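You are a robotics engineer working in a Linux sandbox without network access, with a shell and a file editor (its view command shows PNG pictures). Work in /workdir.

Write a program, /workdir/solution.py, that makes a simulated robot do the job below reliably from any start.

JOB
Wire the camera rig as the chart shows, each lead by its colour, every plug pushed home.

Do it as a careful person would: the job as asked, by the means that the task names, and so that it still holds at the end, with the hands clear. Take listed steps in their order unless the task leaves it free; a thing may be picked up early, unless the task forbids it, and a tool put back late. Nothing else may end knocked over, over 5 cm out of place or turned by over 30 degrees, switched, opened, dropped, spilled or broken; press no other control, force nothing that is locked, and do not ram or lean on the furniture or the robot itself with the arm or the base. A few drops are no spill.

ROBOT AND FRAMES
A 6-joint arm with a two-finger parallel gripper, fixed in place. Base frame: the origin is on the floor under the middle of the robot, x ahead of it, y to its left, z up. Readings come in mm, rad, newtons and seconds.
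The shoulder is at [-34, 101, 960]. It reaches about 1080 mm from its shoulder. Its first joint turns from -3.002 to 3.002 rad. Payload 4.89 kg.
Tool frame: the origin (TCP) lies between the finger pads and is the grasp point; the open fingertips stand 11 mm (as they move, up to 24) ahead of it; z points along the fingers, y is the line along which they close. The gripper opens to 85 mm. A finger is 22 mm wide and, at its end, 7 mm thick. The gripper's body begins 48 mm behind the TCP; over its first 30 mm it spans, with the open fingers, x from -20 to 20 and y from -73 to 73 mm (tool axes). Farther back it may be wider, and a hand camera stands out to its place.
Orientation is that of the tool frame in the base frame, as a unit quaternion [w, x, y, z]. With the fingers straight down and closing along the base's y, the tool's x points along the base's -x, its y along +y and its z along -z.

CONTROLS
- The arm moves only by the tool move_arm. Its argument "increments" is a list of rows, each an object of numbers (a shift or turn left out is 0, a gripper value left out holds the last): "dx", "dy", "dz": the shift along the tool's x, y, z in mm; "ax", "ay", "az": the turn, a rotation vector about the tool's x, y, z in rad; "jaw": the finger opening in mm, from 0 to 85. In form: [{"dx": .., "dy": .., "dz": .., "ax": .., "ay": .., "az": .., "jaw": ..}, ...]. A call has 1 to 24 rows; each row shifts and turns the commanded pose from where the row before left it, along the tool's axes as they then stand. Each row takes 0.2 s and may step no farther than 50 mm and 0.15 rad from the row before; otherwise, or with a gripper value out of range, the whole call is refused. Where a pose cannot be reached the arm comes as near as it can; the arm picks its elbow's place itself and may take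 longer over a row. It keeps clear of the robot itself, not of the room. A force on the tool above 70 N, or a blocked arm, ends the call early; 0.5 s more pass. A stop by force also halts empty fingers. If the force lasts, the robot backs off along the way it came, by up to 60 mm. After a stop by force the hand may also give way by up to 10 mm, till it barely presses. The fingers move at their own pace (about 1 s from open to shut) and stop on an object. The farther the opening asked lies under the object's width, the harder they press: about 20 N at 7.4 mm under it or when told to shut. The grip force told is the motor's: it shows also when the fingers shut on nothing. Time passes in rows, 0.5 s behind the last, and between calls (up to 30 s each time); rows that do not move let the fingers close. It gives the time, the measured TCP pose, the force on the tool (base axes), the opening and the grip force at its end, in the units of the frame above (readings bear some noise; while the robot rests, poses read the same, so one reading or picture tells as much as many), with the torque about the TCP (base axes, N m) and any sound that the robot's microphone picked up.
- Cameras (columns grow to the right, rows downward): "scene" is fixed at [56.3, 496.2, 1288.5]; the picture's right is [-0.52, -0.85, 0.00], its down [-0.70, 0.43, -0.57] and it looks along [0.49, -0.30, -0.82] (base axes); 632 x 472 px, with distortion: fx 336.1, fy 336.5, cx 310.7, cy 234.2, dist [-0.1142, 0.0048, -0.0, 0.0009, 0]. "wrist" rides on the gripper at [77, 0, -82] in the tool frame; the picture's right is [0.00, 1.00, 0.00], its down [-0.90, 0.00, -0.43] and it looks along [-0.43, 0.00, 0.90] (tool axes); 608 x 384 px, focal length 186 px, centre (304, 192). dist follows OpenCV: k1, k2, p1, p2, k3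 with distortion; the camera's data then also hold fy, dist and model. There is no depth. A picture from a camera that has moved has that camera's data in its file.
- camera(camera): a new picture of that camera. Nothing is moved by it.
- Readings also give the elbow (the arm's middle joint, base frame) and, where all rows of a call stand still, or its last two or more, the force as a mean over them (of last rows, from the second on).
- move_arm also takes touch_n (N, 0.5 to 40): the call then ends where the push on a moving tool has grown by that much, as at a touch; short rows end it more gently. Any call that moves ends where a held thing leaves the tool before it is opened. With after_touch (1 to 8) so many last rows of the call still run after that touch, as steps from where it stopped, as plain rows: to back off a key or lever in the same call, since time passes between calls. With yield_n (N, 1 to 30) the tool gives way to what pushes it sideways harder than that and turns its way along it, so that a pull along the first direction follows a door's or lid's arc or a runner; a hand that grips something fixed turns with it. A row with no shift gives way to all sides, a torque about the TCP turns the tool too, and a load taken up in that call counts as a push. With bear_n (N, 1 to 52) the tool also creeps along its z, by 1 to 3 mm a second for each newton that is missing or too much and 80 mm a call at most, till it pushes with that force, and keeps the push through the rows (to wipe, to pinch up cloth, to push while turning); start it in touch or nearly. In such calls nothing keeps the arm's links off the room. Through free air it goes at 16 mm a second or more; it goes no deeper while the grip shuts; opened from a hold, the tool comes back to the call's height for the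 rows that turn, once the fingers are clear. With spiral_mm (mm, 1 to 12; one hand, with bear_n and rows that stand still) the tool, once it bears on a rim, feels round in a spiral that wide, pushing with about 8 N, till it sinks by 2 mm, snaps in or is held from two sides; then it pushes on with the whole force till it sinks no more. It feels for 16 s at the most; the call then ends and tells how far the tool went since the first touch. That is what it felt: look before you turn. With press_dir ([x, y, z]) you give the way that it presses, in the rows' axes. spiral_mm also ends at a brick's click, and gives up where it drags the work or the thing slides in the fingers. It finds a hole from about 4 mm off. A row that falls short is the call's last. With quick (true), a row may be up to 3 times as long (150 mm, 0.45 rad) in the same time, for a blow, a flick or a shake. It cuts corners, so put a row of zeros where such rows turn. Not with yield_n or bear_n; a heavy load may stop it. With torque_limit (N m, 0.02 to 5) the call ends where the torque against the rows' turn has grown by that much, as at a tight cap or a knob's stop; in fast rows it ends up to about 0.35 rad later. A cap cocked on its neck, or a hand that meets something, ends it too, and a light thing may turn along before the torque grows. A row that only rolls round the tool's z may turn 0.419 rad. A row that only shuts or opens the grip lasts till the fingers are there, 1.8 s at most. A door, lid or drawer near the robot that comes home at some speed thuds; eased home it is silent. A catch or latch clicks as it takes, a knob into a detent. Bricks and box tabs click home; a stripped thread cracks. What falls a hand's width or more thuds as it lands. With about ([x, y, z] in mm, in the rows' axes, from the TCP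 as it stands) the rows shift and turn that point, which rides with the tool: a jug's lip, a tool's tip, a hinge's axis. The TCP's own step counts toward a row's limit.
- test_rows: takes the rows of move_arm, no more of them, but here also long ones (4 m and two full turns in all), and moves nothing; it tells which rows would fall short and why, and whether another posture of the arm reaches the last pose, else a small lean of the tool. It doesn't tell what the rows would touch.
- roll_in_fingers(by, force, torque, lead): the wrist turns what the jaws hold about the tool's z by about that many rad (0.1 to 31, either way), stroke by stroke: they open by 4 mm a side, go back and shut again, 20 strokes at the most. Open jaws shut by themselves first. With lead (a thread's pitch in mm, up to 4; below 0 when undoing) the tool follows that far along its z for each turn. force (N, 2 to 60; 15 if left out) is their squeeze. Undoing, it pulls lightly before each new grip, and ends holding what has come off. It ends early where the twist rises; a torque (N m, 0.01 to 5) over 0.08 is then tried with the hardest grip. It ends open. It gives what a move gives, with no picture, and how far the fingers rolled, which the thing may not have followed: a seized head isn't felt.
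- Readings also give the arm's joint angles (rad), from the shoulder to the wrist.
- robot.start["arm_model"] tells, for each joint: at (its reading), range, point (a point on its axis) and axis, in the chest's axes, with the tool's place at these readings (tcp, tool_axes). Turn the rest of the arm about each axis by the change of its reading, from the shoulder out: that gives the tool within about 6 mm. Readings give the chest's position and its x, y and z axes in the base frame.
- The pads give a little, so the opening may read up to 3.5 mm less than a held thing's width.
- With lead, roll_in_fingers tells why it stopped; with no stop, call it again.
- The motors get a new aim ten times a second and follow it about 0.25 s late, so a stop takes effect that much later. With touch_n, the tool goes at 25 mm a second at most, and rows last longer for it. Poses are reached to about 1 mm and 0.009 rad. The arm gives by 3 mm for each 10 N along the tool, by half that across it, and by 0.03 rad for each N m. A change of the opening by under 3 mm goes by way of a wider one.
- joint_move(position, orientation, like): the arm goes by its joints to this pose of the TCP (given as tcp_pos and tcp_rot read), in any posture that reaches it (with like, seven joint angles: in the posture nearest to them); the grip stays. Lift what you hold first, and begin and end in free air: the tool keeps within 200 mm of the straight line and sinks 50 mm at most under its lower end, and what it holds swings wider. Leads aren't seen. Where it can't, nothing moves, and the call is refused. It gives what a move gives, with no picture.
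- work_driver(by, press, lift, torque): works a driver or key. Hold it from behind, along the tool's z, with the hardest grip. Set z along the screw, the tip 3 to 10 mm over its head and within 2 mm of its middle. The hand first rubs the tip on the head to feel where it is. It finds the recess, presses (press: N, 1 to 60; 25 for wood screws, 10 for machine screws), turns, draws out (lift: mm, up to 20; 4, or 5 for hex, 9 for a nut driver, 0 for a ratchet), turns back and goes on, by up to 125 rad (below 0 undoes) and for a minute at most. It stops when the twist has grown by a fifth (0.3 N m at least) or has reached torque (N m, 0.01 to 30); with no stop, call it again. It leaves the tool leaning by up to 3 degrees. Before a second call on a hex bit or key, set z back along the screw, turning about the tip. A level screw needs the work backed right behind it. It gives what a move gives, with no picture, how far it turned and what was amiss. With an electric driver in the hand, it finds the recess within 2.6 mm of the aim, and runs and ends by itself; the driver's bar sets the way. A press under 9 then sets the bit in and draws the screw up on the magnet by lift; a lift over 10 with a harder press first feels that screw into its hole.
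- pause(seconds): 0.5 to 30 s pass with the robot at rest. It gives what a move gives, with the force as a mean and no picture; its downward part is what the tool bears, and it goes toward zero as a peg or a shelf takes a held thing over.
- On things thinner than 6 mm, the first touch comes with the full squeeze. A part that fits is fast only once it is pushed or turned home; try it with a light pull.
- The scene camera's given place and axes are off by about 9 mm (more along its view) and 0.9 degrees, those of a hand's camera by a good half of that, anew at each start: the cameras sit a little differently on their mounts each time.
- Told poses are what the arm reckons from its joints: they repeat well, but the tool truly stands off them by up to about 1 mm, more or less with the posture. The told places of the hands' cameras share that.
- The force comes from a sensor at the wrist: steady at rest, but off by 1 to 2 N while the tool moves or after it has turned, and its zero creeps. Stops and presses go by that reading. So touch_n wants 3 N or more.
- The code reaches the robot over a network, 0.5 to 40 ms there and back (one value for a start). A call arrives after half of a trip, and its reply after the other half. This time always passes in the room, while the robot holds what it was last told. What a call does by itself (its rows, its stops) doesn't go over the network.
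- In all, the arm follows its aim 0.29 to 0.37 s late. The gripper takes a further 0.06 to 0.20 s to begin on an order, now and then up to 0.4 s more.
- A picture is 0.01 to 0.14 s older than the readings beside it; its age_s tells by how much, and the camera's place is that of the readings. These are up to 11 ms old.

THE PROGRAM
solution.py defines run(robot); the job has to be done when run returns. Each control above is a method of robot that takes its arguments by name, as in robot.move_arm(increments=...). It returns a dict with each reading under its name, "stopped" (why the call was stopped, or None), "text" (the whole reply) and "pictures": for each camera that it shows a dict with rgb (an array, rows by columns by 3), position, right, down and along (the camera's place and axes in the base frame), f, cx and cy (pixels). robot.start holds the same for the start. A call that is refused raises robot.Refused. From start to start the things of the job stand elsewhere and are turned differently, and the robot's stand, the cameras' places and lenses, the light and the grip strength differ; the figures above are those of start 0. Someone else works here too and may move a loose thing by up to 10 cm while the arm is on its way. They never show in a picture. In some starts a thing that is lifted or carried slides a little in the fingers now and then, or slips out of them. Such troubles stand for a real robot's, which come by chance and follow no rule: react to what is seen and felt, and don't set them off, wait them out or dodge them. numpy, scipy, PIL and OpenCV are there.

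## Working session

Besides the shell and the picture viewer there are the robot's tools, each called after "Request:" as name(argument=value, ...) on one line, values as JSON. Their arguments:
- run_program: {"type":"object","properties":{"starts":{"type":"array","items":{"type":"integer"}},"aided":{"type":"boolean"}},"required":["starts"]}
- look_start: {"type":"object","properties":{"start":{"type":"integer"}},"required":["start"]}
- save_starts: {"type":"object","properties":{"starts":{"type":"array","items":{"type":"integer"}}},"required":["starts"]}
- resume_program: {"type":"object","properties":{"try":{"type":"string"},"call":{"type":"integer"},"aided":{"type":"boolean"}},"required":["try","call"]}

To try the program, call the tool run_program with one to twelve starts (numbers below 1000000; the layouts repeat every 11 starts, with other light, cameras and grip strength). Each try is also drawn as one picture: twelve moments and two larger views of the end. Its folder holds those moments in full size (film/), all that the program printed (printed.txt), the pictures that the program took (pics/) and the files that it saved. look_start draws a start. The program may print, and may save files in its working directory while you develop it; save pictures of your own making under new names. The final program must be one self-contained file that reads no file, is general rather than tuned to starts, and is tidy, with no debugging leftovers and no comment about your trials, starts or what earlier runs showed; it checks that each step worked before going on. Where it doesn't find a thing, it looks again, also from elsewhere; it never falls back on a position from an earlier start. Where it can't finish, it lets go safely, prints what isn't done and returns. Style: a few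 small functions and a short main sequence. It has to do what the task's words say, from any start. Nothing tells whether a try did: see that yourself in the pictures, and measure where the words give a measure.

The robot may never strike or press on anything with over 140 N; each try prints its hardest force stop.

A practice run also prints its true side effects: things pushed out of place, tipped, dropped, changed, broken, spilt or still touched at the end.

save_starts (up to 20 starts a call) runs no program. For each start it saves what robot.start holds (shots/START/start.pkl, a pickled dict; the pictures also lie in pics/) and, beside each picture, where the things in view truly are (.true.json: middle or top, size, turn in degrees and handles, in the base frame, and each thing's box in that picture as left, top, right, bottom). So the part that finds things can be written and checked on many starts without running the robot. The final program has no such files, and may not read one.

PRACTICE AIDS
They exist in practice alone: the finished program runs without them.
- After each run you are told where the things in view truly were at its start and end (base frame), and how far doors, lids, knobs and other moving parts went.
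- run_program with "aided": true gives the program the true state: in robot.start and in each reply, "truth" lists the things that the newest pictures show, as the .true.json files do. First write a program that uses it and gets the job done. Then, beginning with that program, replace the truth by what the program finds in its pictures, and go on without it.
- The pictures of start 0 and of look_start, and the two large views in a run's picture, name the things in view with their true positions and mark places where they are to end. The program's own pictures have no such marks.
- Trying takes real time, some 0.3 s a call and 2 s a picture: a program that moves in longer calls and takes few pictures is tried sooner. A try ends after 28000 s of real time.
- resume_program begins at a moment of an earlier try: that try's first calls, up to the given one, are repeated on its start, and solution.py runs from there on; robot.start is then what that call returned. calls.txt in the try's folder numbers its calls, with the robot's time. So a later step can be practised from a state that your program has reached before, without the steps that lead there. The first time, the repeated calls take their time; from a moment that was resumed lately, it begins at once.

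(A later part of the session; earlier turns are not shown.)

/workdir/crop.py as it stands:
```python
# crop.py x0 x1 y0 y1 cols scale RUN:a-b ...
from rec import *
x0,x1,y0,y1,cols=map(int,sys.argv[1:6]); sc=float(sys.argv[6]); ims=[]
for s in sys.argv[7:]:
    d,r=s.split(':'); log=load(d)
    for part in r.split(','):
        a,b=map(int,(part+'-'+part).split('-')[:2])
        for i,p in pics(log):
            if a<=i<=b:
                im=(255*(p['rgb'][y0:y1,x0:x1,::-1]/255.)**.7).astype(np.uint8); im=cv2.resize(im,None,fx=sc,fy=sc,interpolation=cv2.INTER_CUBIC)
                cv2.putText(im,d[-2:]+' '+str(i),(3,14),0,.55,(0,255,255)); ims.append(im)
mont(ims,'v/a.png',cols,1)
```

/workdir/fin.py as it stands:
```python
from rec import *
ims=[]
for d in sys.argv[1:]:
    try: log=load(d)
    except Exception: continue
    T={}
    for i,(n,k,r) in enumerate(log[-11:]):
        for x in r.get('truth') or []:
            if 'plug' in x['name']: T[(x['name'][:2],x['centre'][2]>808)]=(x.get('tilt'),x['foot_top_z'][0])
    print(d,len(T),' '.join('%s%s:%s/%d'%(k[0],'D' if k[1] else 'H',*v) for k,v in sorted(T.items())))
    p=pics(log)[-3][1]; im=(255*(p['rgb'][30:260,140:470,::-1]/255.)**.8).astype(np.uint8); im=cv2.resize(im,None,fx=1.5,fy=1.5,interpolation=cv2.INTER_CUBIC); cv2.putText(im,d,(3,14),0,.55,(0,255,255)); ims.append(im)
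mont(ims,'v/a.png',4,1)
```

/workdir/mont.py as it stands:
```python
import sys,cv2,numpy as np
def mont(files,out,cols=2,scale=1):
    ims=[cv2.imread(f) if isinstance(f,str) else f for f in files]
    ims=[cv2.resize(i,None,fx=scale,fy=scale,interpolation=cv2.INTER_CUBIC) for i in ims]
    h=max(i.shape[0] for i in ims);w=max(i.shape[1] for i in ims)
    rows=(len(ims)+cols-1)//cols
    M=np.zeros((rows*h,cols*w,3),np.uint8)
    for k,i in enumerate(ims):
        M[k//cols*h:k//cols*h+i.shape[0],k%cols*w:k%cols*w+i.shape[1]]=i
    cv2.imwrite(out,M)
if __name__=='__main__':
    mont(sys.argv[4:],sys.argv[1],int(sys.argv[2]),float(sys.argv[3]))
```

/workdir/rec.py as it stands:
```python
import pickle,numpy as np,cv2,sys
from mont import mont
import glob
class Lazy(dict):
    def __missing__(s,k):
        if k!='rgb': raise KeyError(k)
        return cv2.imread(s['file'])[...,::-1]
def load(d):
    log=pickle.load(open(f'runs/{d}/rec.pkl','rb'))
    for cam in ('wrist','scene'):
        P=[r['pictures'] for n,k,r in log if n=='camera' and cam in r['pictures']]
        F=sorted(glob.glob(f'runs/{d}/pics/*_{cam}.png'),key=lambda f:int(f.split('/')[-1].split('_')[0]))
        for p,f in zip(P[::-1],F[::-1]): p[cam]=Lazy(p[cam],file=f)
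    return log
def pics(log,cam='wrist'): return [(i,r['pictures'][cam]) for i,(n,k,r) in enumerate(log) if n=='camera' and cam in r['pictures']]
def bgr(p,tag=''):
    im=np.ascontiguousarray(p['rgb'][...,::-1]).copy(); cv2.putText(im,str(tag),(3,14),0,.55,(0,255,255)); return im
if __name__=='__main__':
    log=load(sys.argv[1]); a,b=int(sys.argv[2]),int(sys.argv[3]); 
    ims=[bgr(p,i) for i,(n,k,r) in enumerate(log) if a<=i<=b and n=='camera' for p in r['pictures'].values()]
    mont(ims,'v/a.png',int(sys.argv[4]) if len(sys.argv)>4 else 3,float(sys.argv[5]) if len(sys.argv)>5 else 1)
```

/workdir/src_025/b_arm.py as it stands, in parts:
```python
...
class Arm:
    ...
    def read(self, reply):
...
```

View /workdir/v/a.png

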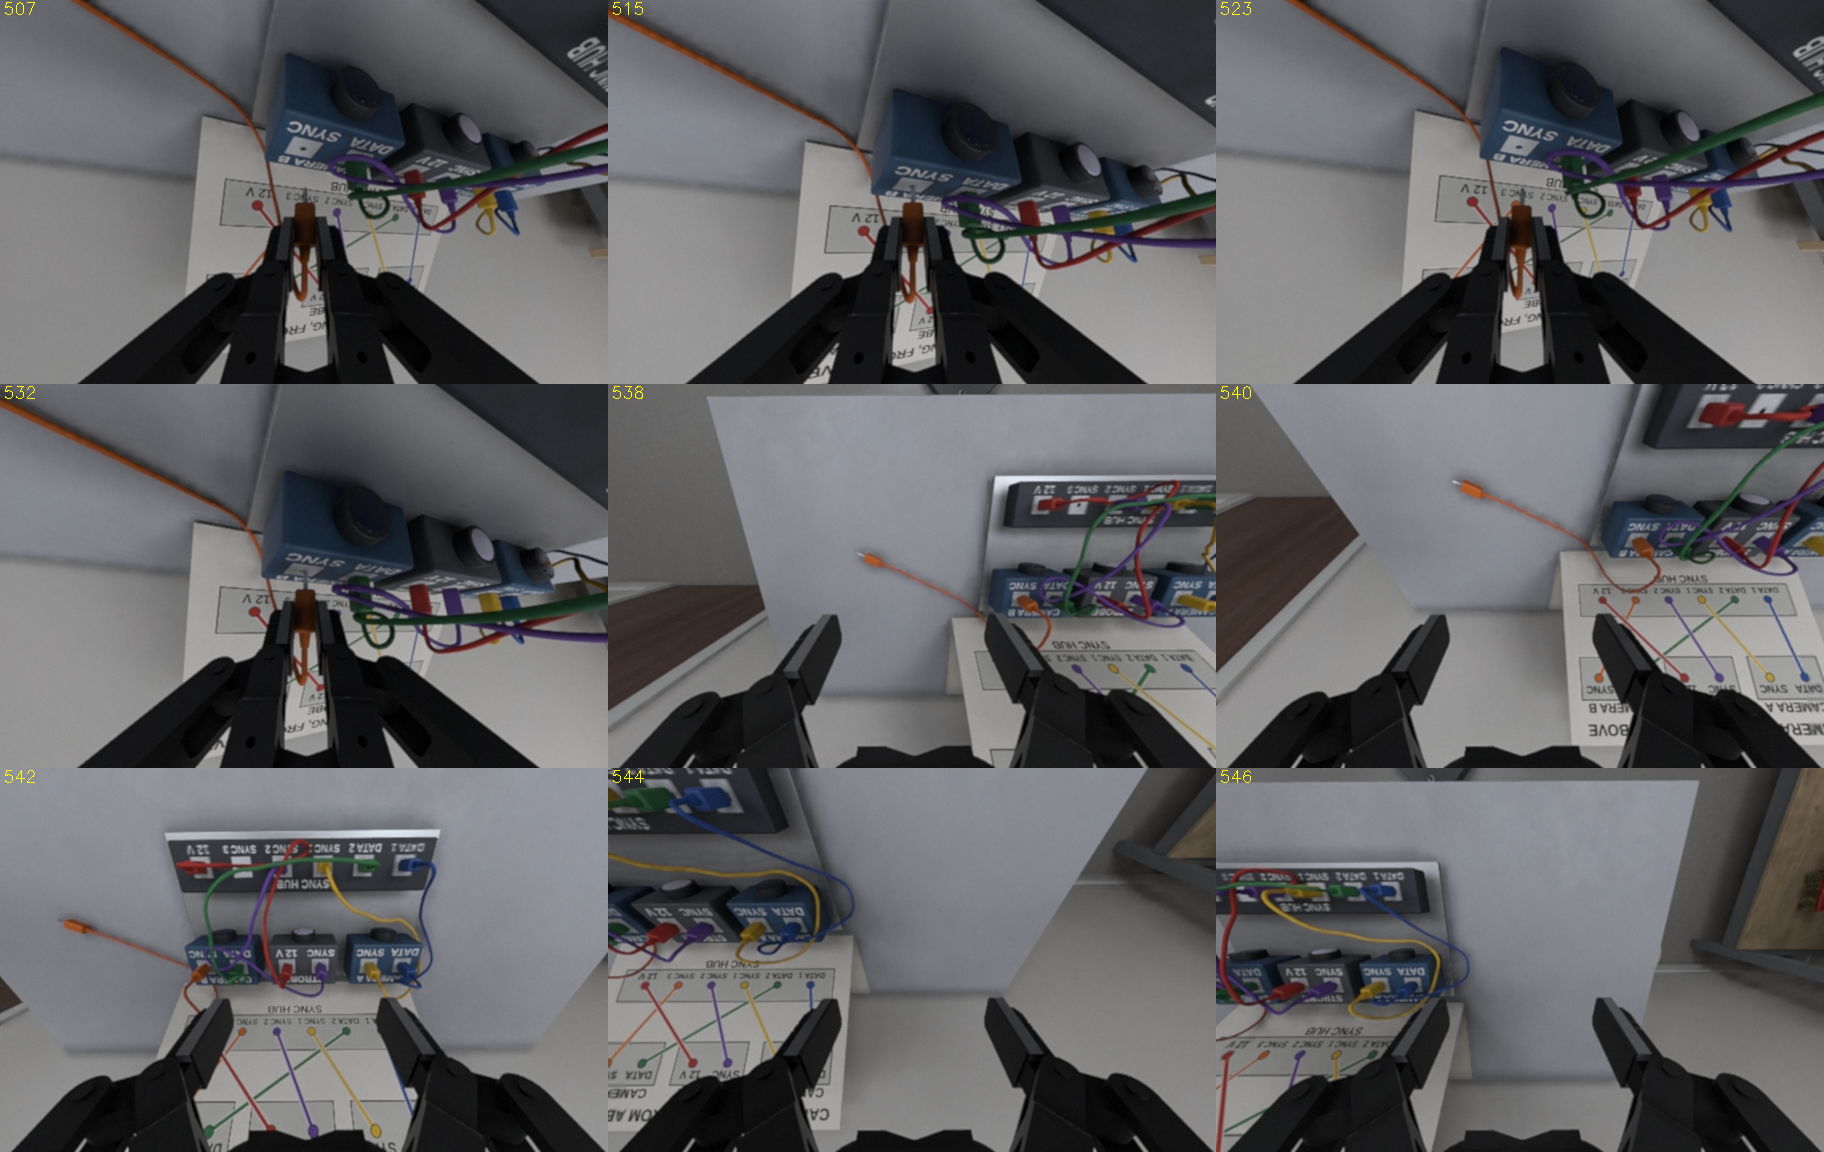

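```bash
cd /workdir; python - <<'E'
from rec import *
log=load('025_start58')
last=None
for i,(n,k,r) in enumerate(log[:720]):
    for t in r.get('truth') or []:
        if t['name']=='purple plug' and abs(t['centre'][0]-699)<25 and abs(t['centre'][1]-52)<25:
            s=(t['centre'],t.get('tilt'),t.get('yaw'),t['foot_top_z'])
            if s!=last: print(i,s)
            last=s
E
python crop.py 170 440 40 230 3 2.2 025_start58:219-221,025_start58:474-476,025_start58:541-543,025_start58:578-580,025_start58:611-613,025_start58:645-660
```

```text
201 ([698.0, 51.0, 841.0], 0, -91.0, [815.0, 866.0])
203 ([711.0, 52.0, 819.0], 0, -91.0, [794.0, 845.0])
204 ([712.0, 52.0, 809.0], 0, -91.0, [784.0, 835.0])
205 ([697.0, 66.0, 819.0], 0, -91.0, [794.0, 845.0])
206 ([697.0, 66.0, 809.0], 0, -91.0, [784.0, 835.0])
207 ([697.0, 51.0, 813.0], 0, -91.0, [788.0, 839.0])
208 ([709.0, 34.0, 811.0], 0, -91.0, [786.0, 837.0])
209 ([698.0, 51.0, 811.0], 0, -91.0, [785.0, 836.0])
211 ([697.0, 52.0, 797.0], 4, -91.0, [771.0, 823.0])
212 ([699.0, 51.0, 798.0], 2, -86.0, [772.0, 823.0])
257 ([699.0, 51.0, 798.0], 2, -87.0, [772.0, 824.0])
278 ([699.0, 52.0, 798.0], 2, -87.0, [772.0, 824.0])
286 ([699.0, 51.0, 798.0], 2, -87.0, [772.0, 824.0])
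287 ([699.0, 52.0, 798.0], 2, -87.0, [772.0, 824.0])
324 ([699.0, 52.0, 798.0], 2, -87.0, [773.0, 824.0])
538 ([699.0, 52.0, 799.0], 2, -87.0, [773.0, 824.0])
567 ([699.0, 51.0, 799.0], 2, -86.0, [773.0, 824.0])
568 ([699.0, 52.0, 799.0], 2, -86.0, [773.0, 824.0])
637 ([695.0, 52.0, 840.0], 4, 90.0, [814.0, 866.0])
639 ([710.0, 52.0, 819.0], 4, 90.0, [793.0, 845.0])
640 ([710.0, 52.0, 809.0], 4, 90.0, [783.0, 835.0])
641 ([697.0, 66.0, 819.0], 4, 90.0, [793.0, 845.0])
642 ([696.0, 65.0, 809.0], 4, 90.0, [783.0, 835.0])
643 ([695.0, 52.0, 813.0], 4, 90.0, [787.0, 839.0])
644 ([707.0, 33.0, 811.0], 4, 90.0, [785.0, 837.0])
645 ([697.0, 52.0, 811.0], 4, 90.0, [786.0, 837.0])
647 ([699.0, 52.0, 798.0], 0, 89.0, [773.0, 824.0])
648 ([698.0, 52.0, 799.0], 1, 89.0, [773.0, 824.0])
651 ([698.0, 52.0, 818.0], 1, 89.0, [793.0, 844.0])
652 ([698.0, 52.0, 869.0], 1, 89.0, [843.0, 894.0])
653 ([698.0, 52.0, 843.0], 1, 89.0, [818.0, 869.0])
655 ([713.0, 51.0, 822.0], 1, 89.0, [796.0, 847.0])
656 ([712.0, 52.0, 809.0], 1, 89.0, [784.0, 835.0])
657 ([698.0, 65.0, 822.0], 1, 89.0, [796.0, 847.0])
658 ([698.0, 65.0, 809.0], 1, 89.0, [784.0, 835.0])
659 ([698.0, 52.0, 813.0], 1, 89.0, [788.0, 839.0])
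662 ([698.0, 51.0, 812.0], 0, 89.0, [787.0, 838.0])
664 ([697.0, 51.0, 798.0], 4, 91.0, [772.0, 824.0])
665 ([698.0, 52.0, 798.0], 1, 90.0, [773.0, 824.0])
666 ([698.0, 52.0, 798.0], 1, 91.0, [773.0, 824.0])
667 ([698.0, 51.0, 798.0], 1, 91.0, [773.0, 824.0])
668 ([699.0, 51.0, 818.0], 1, 91.0, [792.0, 844.0])
669 ([699.0, 51.0, 868.0], 1, 91.0, [842.0, 893.0])
670 ([698.0, 52.0, 843.0], 1, 90.0, [818.0, 869.0])
672 ([711.0, 52.0, 822.0], 1, 90.0, [796.0, 848.0])
673 ([712.0, 51.0, 809.0], 1, 90.0, [784.0, 835.0])
674 ([698.0, 66.0, 822.0], 1, 90.0, [796.0, 848.0])
675 ([698.0, 67.0, 809.0], 1, 90.0, [784.0, 835.0])
676 ([698.0, 51.0, 813.0], 1, 90.0, [787.0, 839.0])
677 ([709.0, 33.0, 811.0], 1, 90.0, [786.0, 837.0])
678 ([698.0, 51.0, 811.0], 1, 90.0, [785.0, 836.0])
680 ([697.0, 52.0, 799.0], 4, 92.0, [773.0, 825.0])
681 ([698.0, 52.0, 800.0], 1, 92.0, [774.0, 825.0])
684 ([698.0, 52.0, 818.0], 1, 92.0, [792.0, 843.0])
685 ([698.0, 52.0, 868.0], 1, 92.0, [843.0, 894.0])
686 ([698.0, 52.0, 842.0], 1, 90.0, [817.0, 868.0])
688 ([712.0, 52.0, 822.0], 1, 90.0, [797.0, 848.0])
689 ([713.0, 52.0, 809.0], 1, 90.0, [784.0, 835.0])
690 ([698.0, 66.0, 822.0], 1, 90.0, [796.0, 847.0])
691 ([699.0, 66.0, 809.0], 1, 90.0, [784.0, 835.0])
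692 ([699.0, 51.0, 813.0], 1, 90.0, [788.0, 839.0])
695 ([699.0, 51.0, 812.0], 1, 90.0, [786.0, 837.0])
697 ([697.0, 52.0, 799.0], 3, 91.0, [773.0, 824.0])
698 ([698.0, 52.0, 799.0], 0, 91.0, [773.0, 824.0])
700 ([698.0, 51.0, 799.0], 0, 91.0, [773.0, 824.0])
701 ([699.0, 52.0, 818.0], 1, 91.0, [792.0, 843.0])
702 ([699.0, 52.0, 868.0], 0, 91.0, [843.0, 894.0])
703 ([698.0, 52.0, 927.0], 0, 91.0, [901.0, 953.0])Traceback (most recent call last):
  File "/workdir/crop.py", line 5, in <module>
    d,r=s.split(':'); log=load(d)
    ^^^
ValueError: too many values to unpack (expected 2)
```

View /workdir/v/a.png

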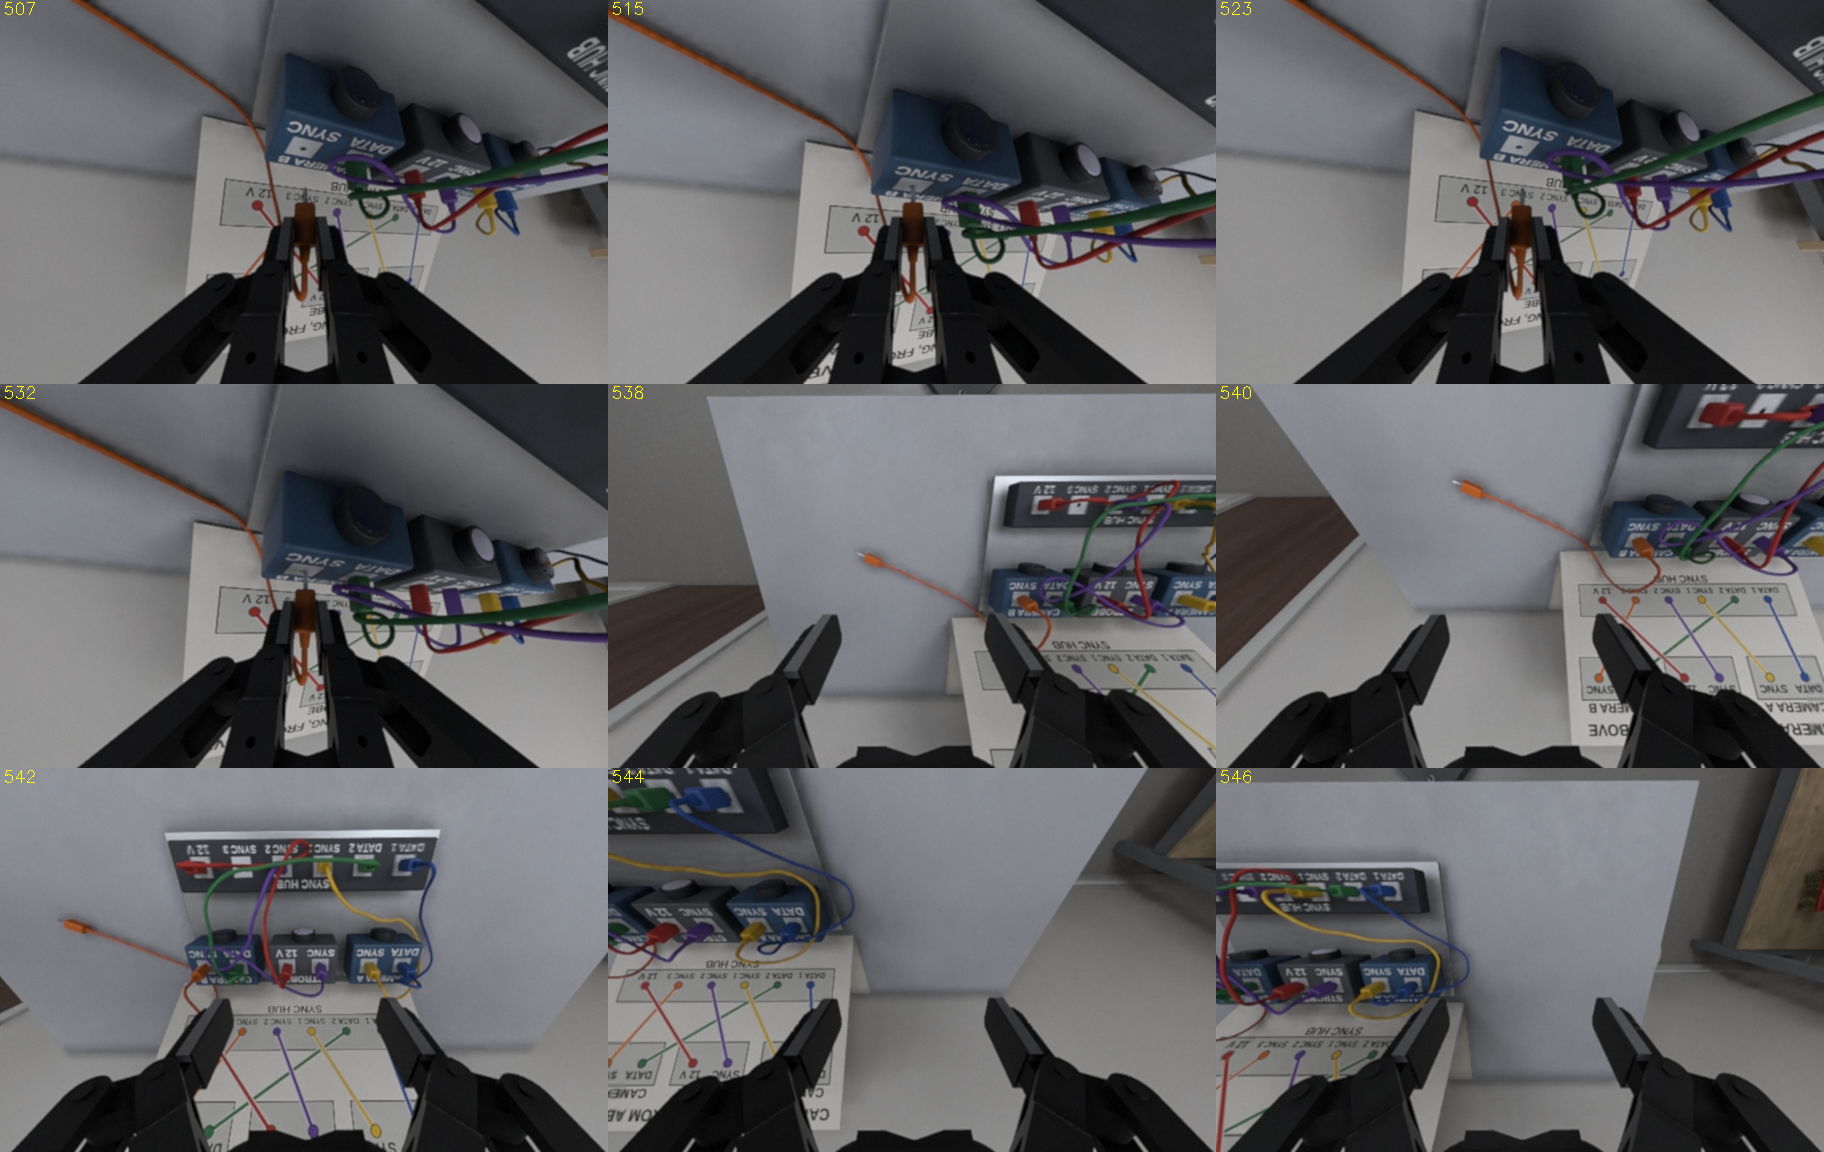

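```bash
cd /workdir; cat crop.py; python crop.py 170 440 40 260 4 1.7 025_start58:119-123,196-221,541-543,578-580,611-613,636-680
```

```text
# crop.py x0 x1 y0 y1 cols scale RUN:a-b ...
from rec import *
x0,x1,y0,y1,cols=map(int,sys.argv[1:6]); sc=float(sys.argv[6]); ims=[]
for s in sys.argv[7:]:
    d,r=s.split(':'); log=load(d)
    for part in r.split(','):
        a,b=map(int,(part+'-'+part).split('-')[:2])
        for i,p in pics(log):
            if a<=i<=b:
                im=(255*(p['rgb'][y0:y1,x0:x1,::-1]/255.)**.7).astype(np.uint8); im=cv2.resize(im,None,fx=sc,fy=sc,interpolation=cv2.INTER_CUBIC)
                cv2.putText(im,d[-2:]+' '+str(i),(3,14),0,.55,(0,255,255)); ims.append(im)
mont(ims,'v/a.png',cols,1)
```

View /workdir/v/a.png

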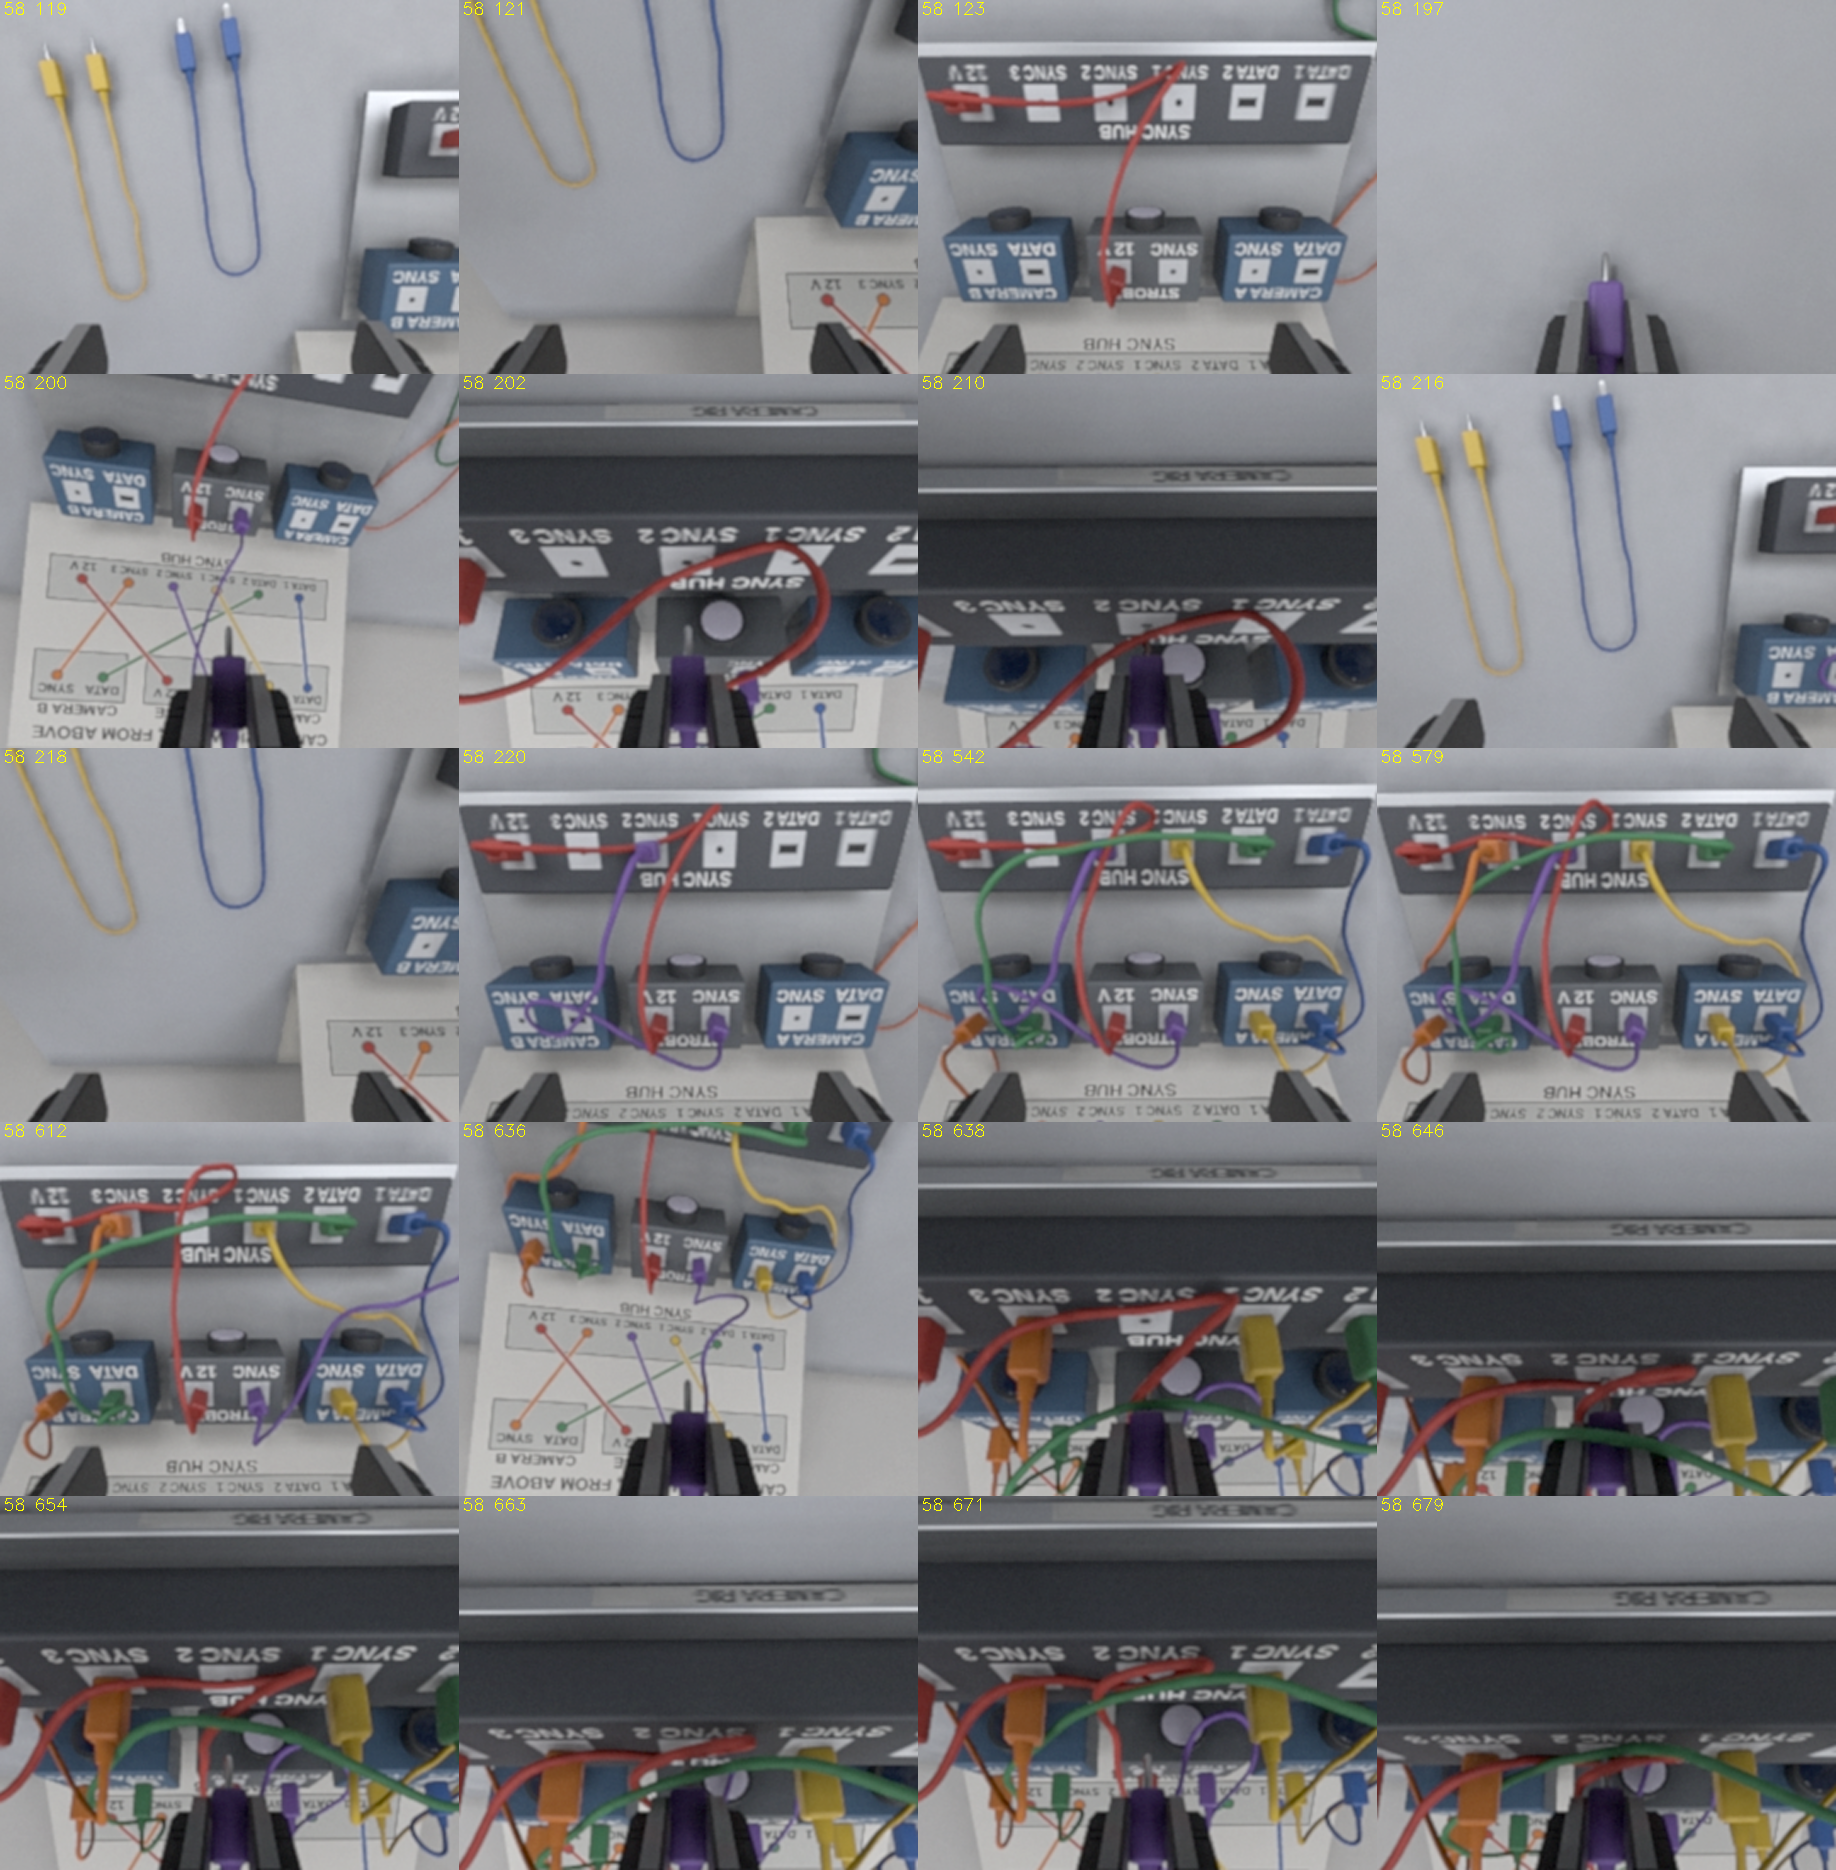

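```bash
cd /workdir; ls runs | tail -50 | tr '\n' ' '; cat > st1.py <<'E'
# every push: run, call, socket, try, snap, depth, foot height over home after letting go, order of filled sockets
import re,sys,glob,numpy as np
from rec import load
COL={0:'blue',6:'blue',2:'yellow',7:'yellow',3:'purple',8:'purple',5:'red',9:'red',1:'green',10:'green',4:'orange',11:'orange'}
for d in sys.argv[1:]:
    try: log=load(d)
    except Exception as e: print(d,e); continue
    t=open(f'runs/{d}/log.txt').read()
    ins=re.findall(r'in (\d+) yaw (\S+) (.*?) depth (\S+) sank (\S+)',t)
    calls=[i for i,(n,k,r) in enumerate(log) if 'spiral_mm' in k]
    out=[]
    for (s,y,h,dep,sank),i in zip(ins,calls):
        s=int(s); c=COL[s]; home=(770 if c in('yellow','purple','orange') else 775)+(20 if s>5 else 0)
        def foot(j):
            p=log[i][2]['tcp_pos']
            T=[x for x in log[j][2].get('truth') or [] if x['name']==c+' plug' and np.hypot(x['centre'][0]-p[0],x['centre'][1]-p[1])<45]
            return '%d'%(T[0]['foot_top_z'][0]-home) if T else '?'
        f0,f1=foot(i),foot(min(i+2,len(log)-1))
        ok=h=='snap' and f1 in('0','1','-1','?')
        out.append(f"{s}" if ok and float(dep)>(14.2 if home%20==10 else 9.2) else f"[{s}@{i} {'S' if h=='snap' else '-'} d{dep} f{f0}/{f1}]")
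    print(d,' '.join(out))
E
python st1.py $(ls runs | grep -E '^02[1-5]_')
```

```text
015_start28 015_start31 016_start24 017_start16 018_start20 019_start23 019_start26 019_start29 019_start30 019_start32 019_start35 019_start36 020_start36 021_start26 021_start29 021_start33 021_start36 022_start26 022_start29 022_start33 022_start36 023_start26 023_start27 023_start29 023_start30 023_start33 023_start36 024_start37 024_start38 024_start39 024_start40 024_start41 024_start42 024_start43 024_start44 024_start45 024_start46 024_start47 025_start48 025_start49 025_start50 025_start51 025_start52 025_start53 025_start54 025_start55 025_start58 025_start59 025_start62 025_start69 021_start26 9 5 8 3 7 2 6 0 11 4
021_start29 9 5 10 1 11 4 7 2 8 3 6 [0@675 - d9.4 f2/2] 0
021_start33 8 [3@98 S d14.2 f0/0] 7 [2@176 S d14.1 f0/1] 2 6 0 9 [5@379 S d9.1 f?/?] 5 10 1 11 4
021_start36 9 5 8 [3@208 S d13.5 f1/2] 3 7 2 6 0 10 1 11 4
022_start26 
022_start29 
022_start33 
022_start36 
023_start26 
023_start27 
023_start29 
023_start30 
023_start33 
023_start36 
024_start37 9 5 8 3 [7@250 S d14.0 f0/0] [7@267 S d14.2 f0/0] 2 6 0 10 1 11 4
024_start38 9 5 8 3 10 1 11 4 7 2 6 0
024_start39 9 5 [10@150 - d-0.1 f9/73] 10 10 1 8 3 [11@399 S d14.2 f0/0] 4 7 2 6 0
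024_start40 9 5 10 1 11 4 7 2 8 3 6 0
024_start41 9 5 11 [4@185 - d8.6 f5/6] 4 10 1 8 3 6 0 7 2
024_start42 8 3 7 2 6 [0@285 S d9.2 f0/0] 9 5 10 1 11 4
024_start43 8 [3@114 S d14.1 f0/1] 3 7 2 6 0 9 5 10 1 [11@547 S d13.3 f1/1] [11@564 - d13.6 f2/2] 11 4
024_start44 8 3 7 2 6 0 9 5 10 1 11 4
024_start45 9 5 10 1 11 4 [8@326 - d10.6 f3/2] 8 3 [7@430 - d10.3 f4/4] 7 2 6 0
024_start46 9 5 10 1 11 4 8 3 7 2 6 0
024_start47 [Errno 2] No such file or directory: 'runs/024_start47/rec.pkl'
025_start48 9 5 10 1 11 4 8 3 7 2 [6@524 S d9.1 f0/0] [6@541 S d8.4 f1/1] 6 0
025_start49 9 5 8 3 [10@316 - d10.8 f1/1] 10 1 7 2 [6@509 - d7.5 f2/2] [6@526 - d5.2 f6/7] [6@542 - d7.4 f2/2] 6 0 11 [4@693 S d14.1 f0/0] [4@710 - d11.5 f3/3] [4@726 - d14.6 f0/0] 1 5
025_start50 9 5 10 1 8 3 11 4 7 [2@438 S d14.2 f0/0] 6 0
025_start51 9 5 10 1 11 4 7 [2@369 - d13.1 f2/3] 2 8 3 6 0
025_start52 9 5 11 [4@184 - d10.3 f4/5] 4 10 1 8 3 6 0 7 2
025_start53 8 3 7 2 6 0 9 5 10 1 11 4
025_start54 8 3 7 2 6 0 9 5 10 1 11 4
025_start55 8 3 7 [2@183 S d14.0 f0/0] 2 6 0 9 5 10 [1@510 - d8.9 f0/1] [1@527 - d9.4 f0/1] [1@543 S d9.2 f0/1] 11 4
025_start58 9 5 8 [3@211 S d14.2 f1/2] 7 2 6 0 10 1 [11@516 - d8.1 f5/6] [11@533 S d13.6 f1/1] 4 8 [3@647 - d12.3 f3/3] [3@664 - d12.9 f2/3] [3@680 - d11.1 f3/4] [3@697 - d11.7 f3/3] [3@756 - d7.7 f5/6] [3@773 - d8.7 f5/6] [3@789 - d10.3 f5/6] [3@806 - d10.5 f4/5] [3@861 - d5.2 f7/9] [3@878 - d10.2 f5/6] [3@894 - d14.9 f2/3] [3@911 - d15.4 f2/3] 1 7 2 8 8 8 [6@1283 - d2.3 f7/76] [6@1297 - d0.3 f9/76] [6@1310 - d2.3 f7/75] [6@1324 - d0.1 f9/104] [6@1463 - d0.4 f9/75] [6@1477 - d0.0 f9/75] [6@1490 - d0.2 f9/75] [6@1504 - d0.1 f9/104] [8@1558 - d59.3 f-51/-50] [8@1617 - d17.9 f-13/-38] [8@1674 - d47.5 f-40/-36] [8@1732 - d45.0 f-38/-37] [8@1790 - d17.3 f-12/-20] [8@1806 - d10.4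 f-23/-22] [8@1822 - d13.0 f-31/-42] [8@1933 - d17.1 f-11/-9] [8@1949 - d5.2 f-5/-6] [8@1965 - d0.2 f-7/31] [8@1977 - d0.4 f-7/104]
025_start59 9 5 10 1 11 4 8 3 [7@442 - d12.9 f2/2] 7 2 6 0
025_start62 9 [5@105 - d6.0 f?/?] 5 10 1 11 4 7 2 8 [3@553 - d12.1 f2/3] 3 6 [0@670 - d6.9 f4/4] 0
025_start69 9 5 8 [3@207 S d13.5 f1/2] 3 7 [2@302 S d13.5 f1/3] [2@318 - d11.0 f4/4] [2@334 - d12.7 f2/3] 2 9 5 6 0 11 4 10 1
```

```bash
cd /workdir; python crop.py 214 394 100 250 8 1.3 021_start29:674 021_start36:207 024_start41:184 024_start43:546,563 024_start45:325,429 025_start48:523,540 025_start49:315,508,525,541,692,709,725 025_start51:368 025_start52:183 025_start55:509,526,542 025_start58:515 025_start59:441 025_start62:104,552,669 025_start69:206,301,317,333 021_start33:175 024_start43:113
```

```text
(no output)
```

View /workdir/v/a.png

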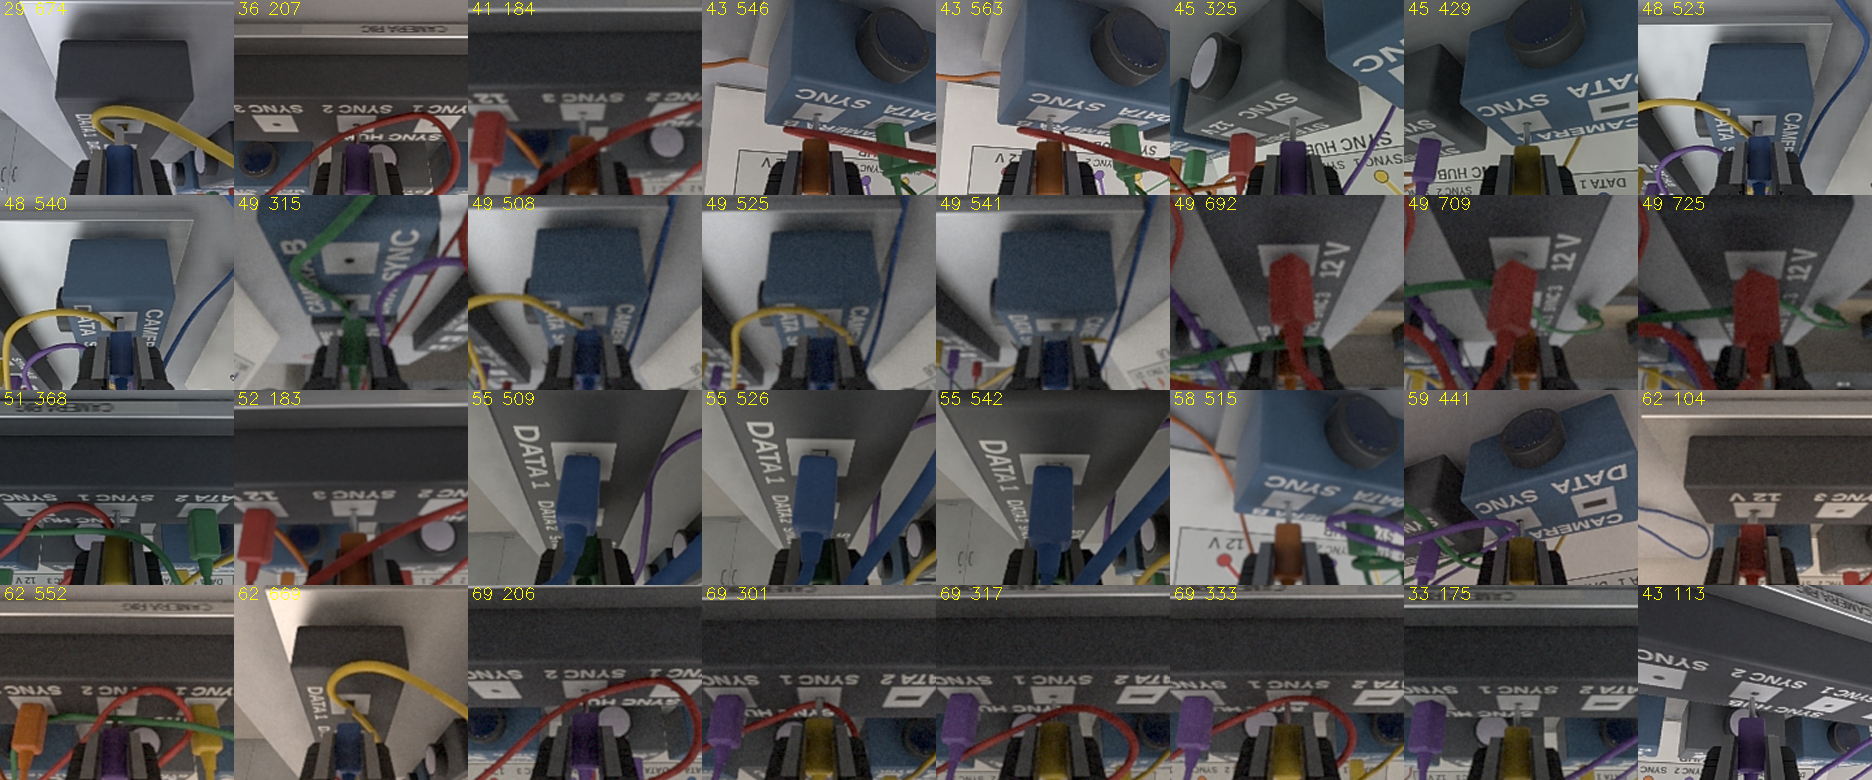

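```bash
cd /workdir; python fin.py $(ls runs | grep -E '^02[45]_' | grep -v -E '47|58') >/dev/null
```

```text
(no output)
```

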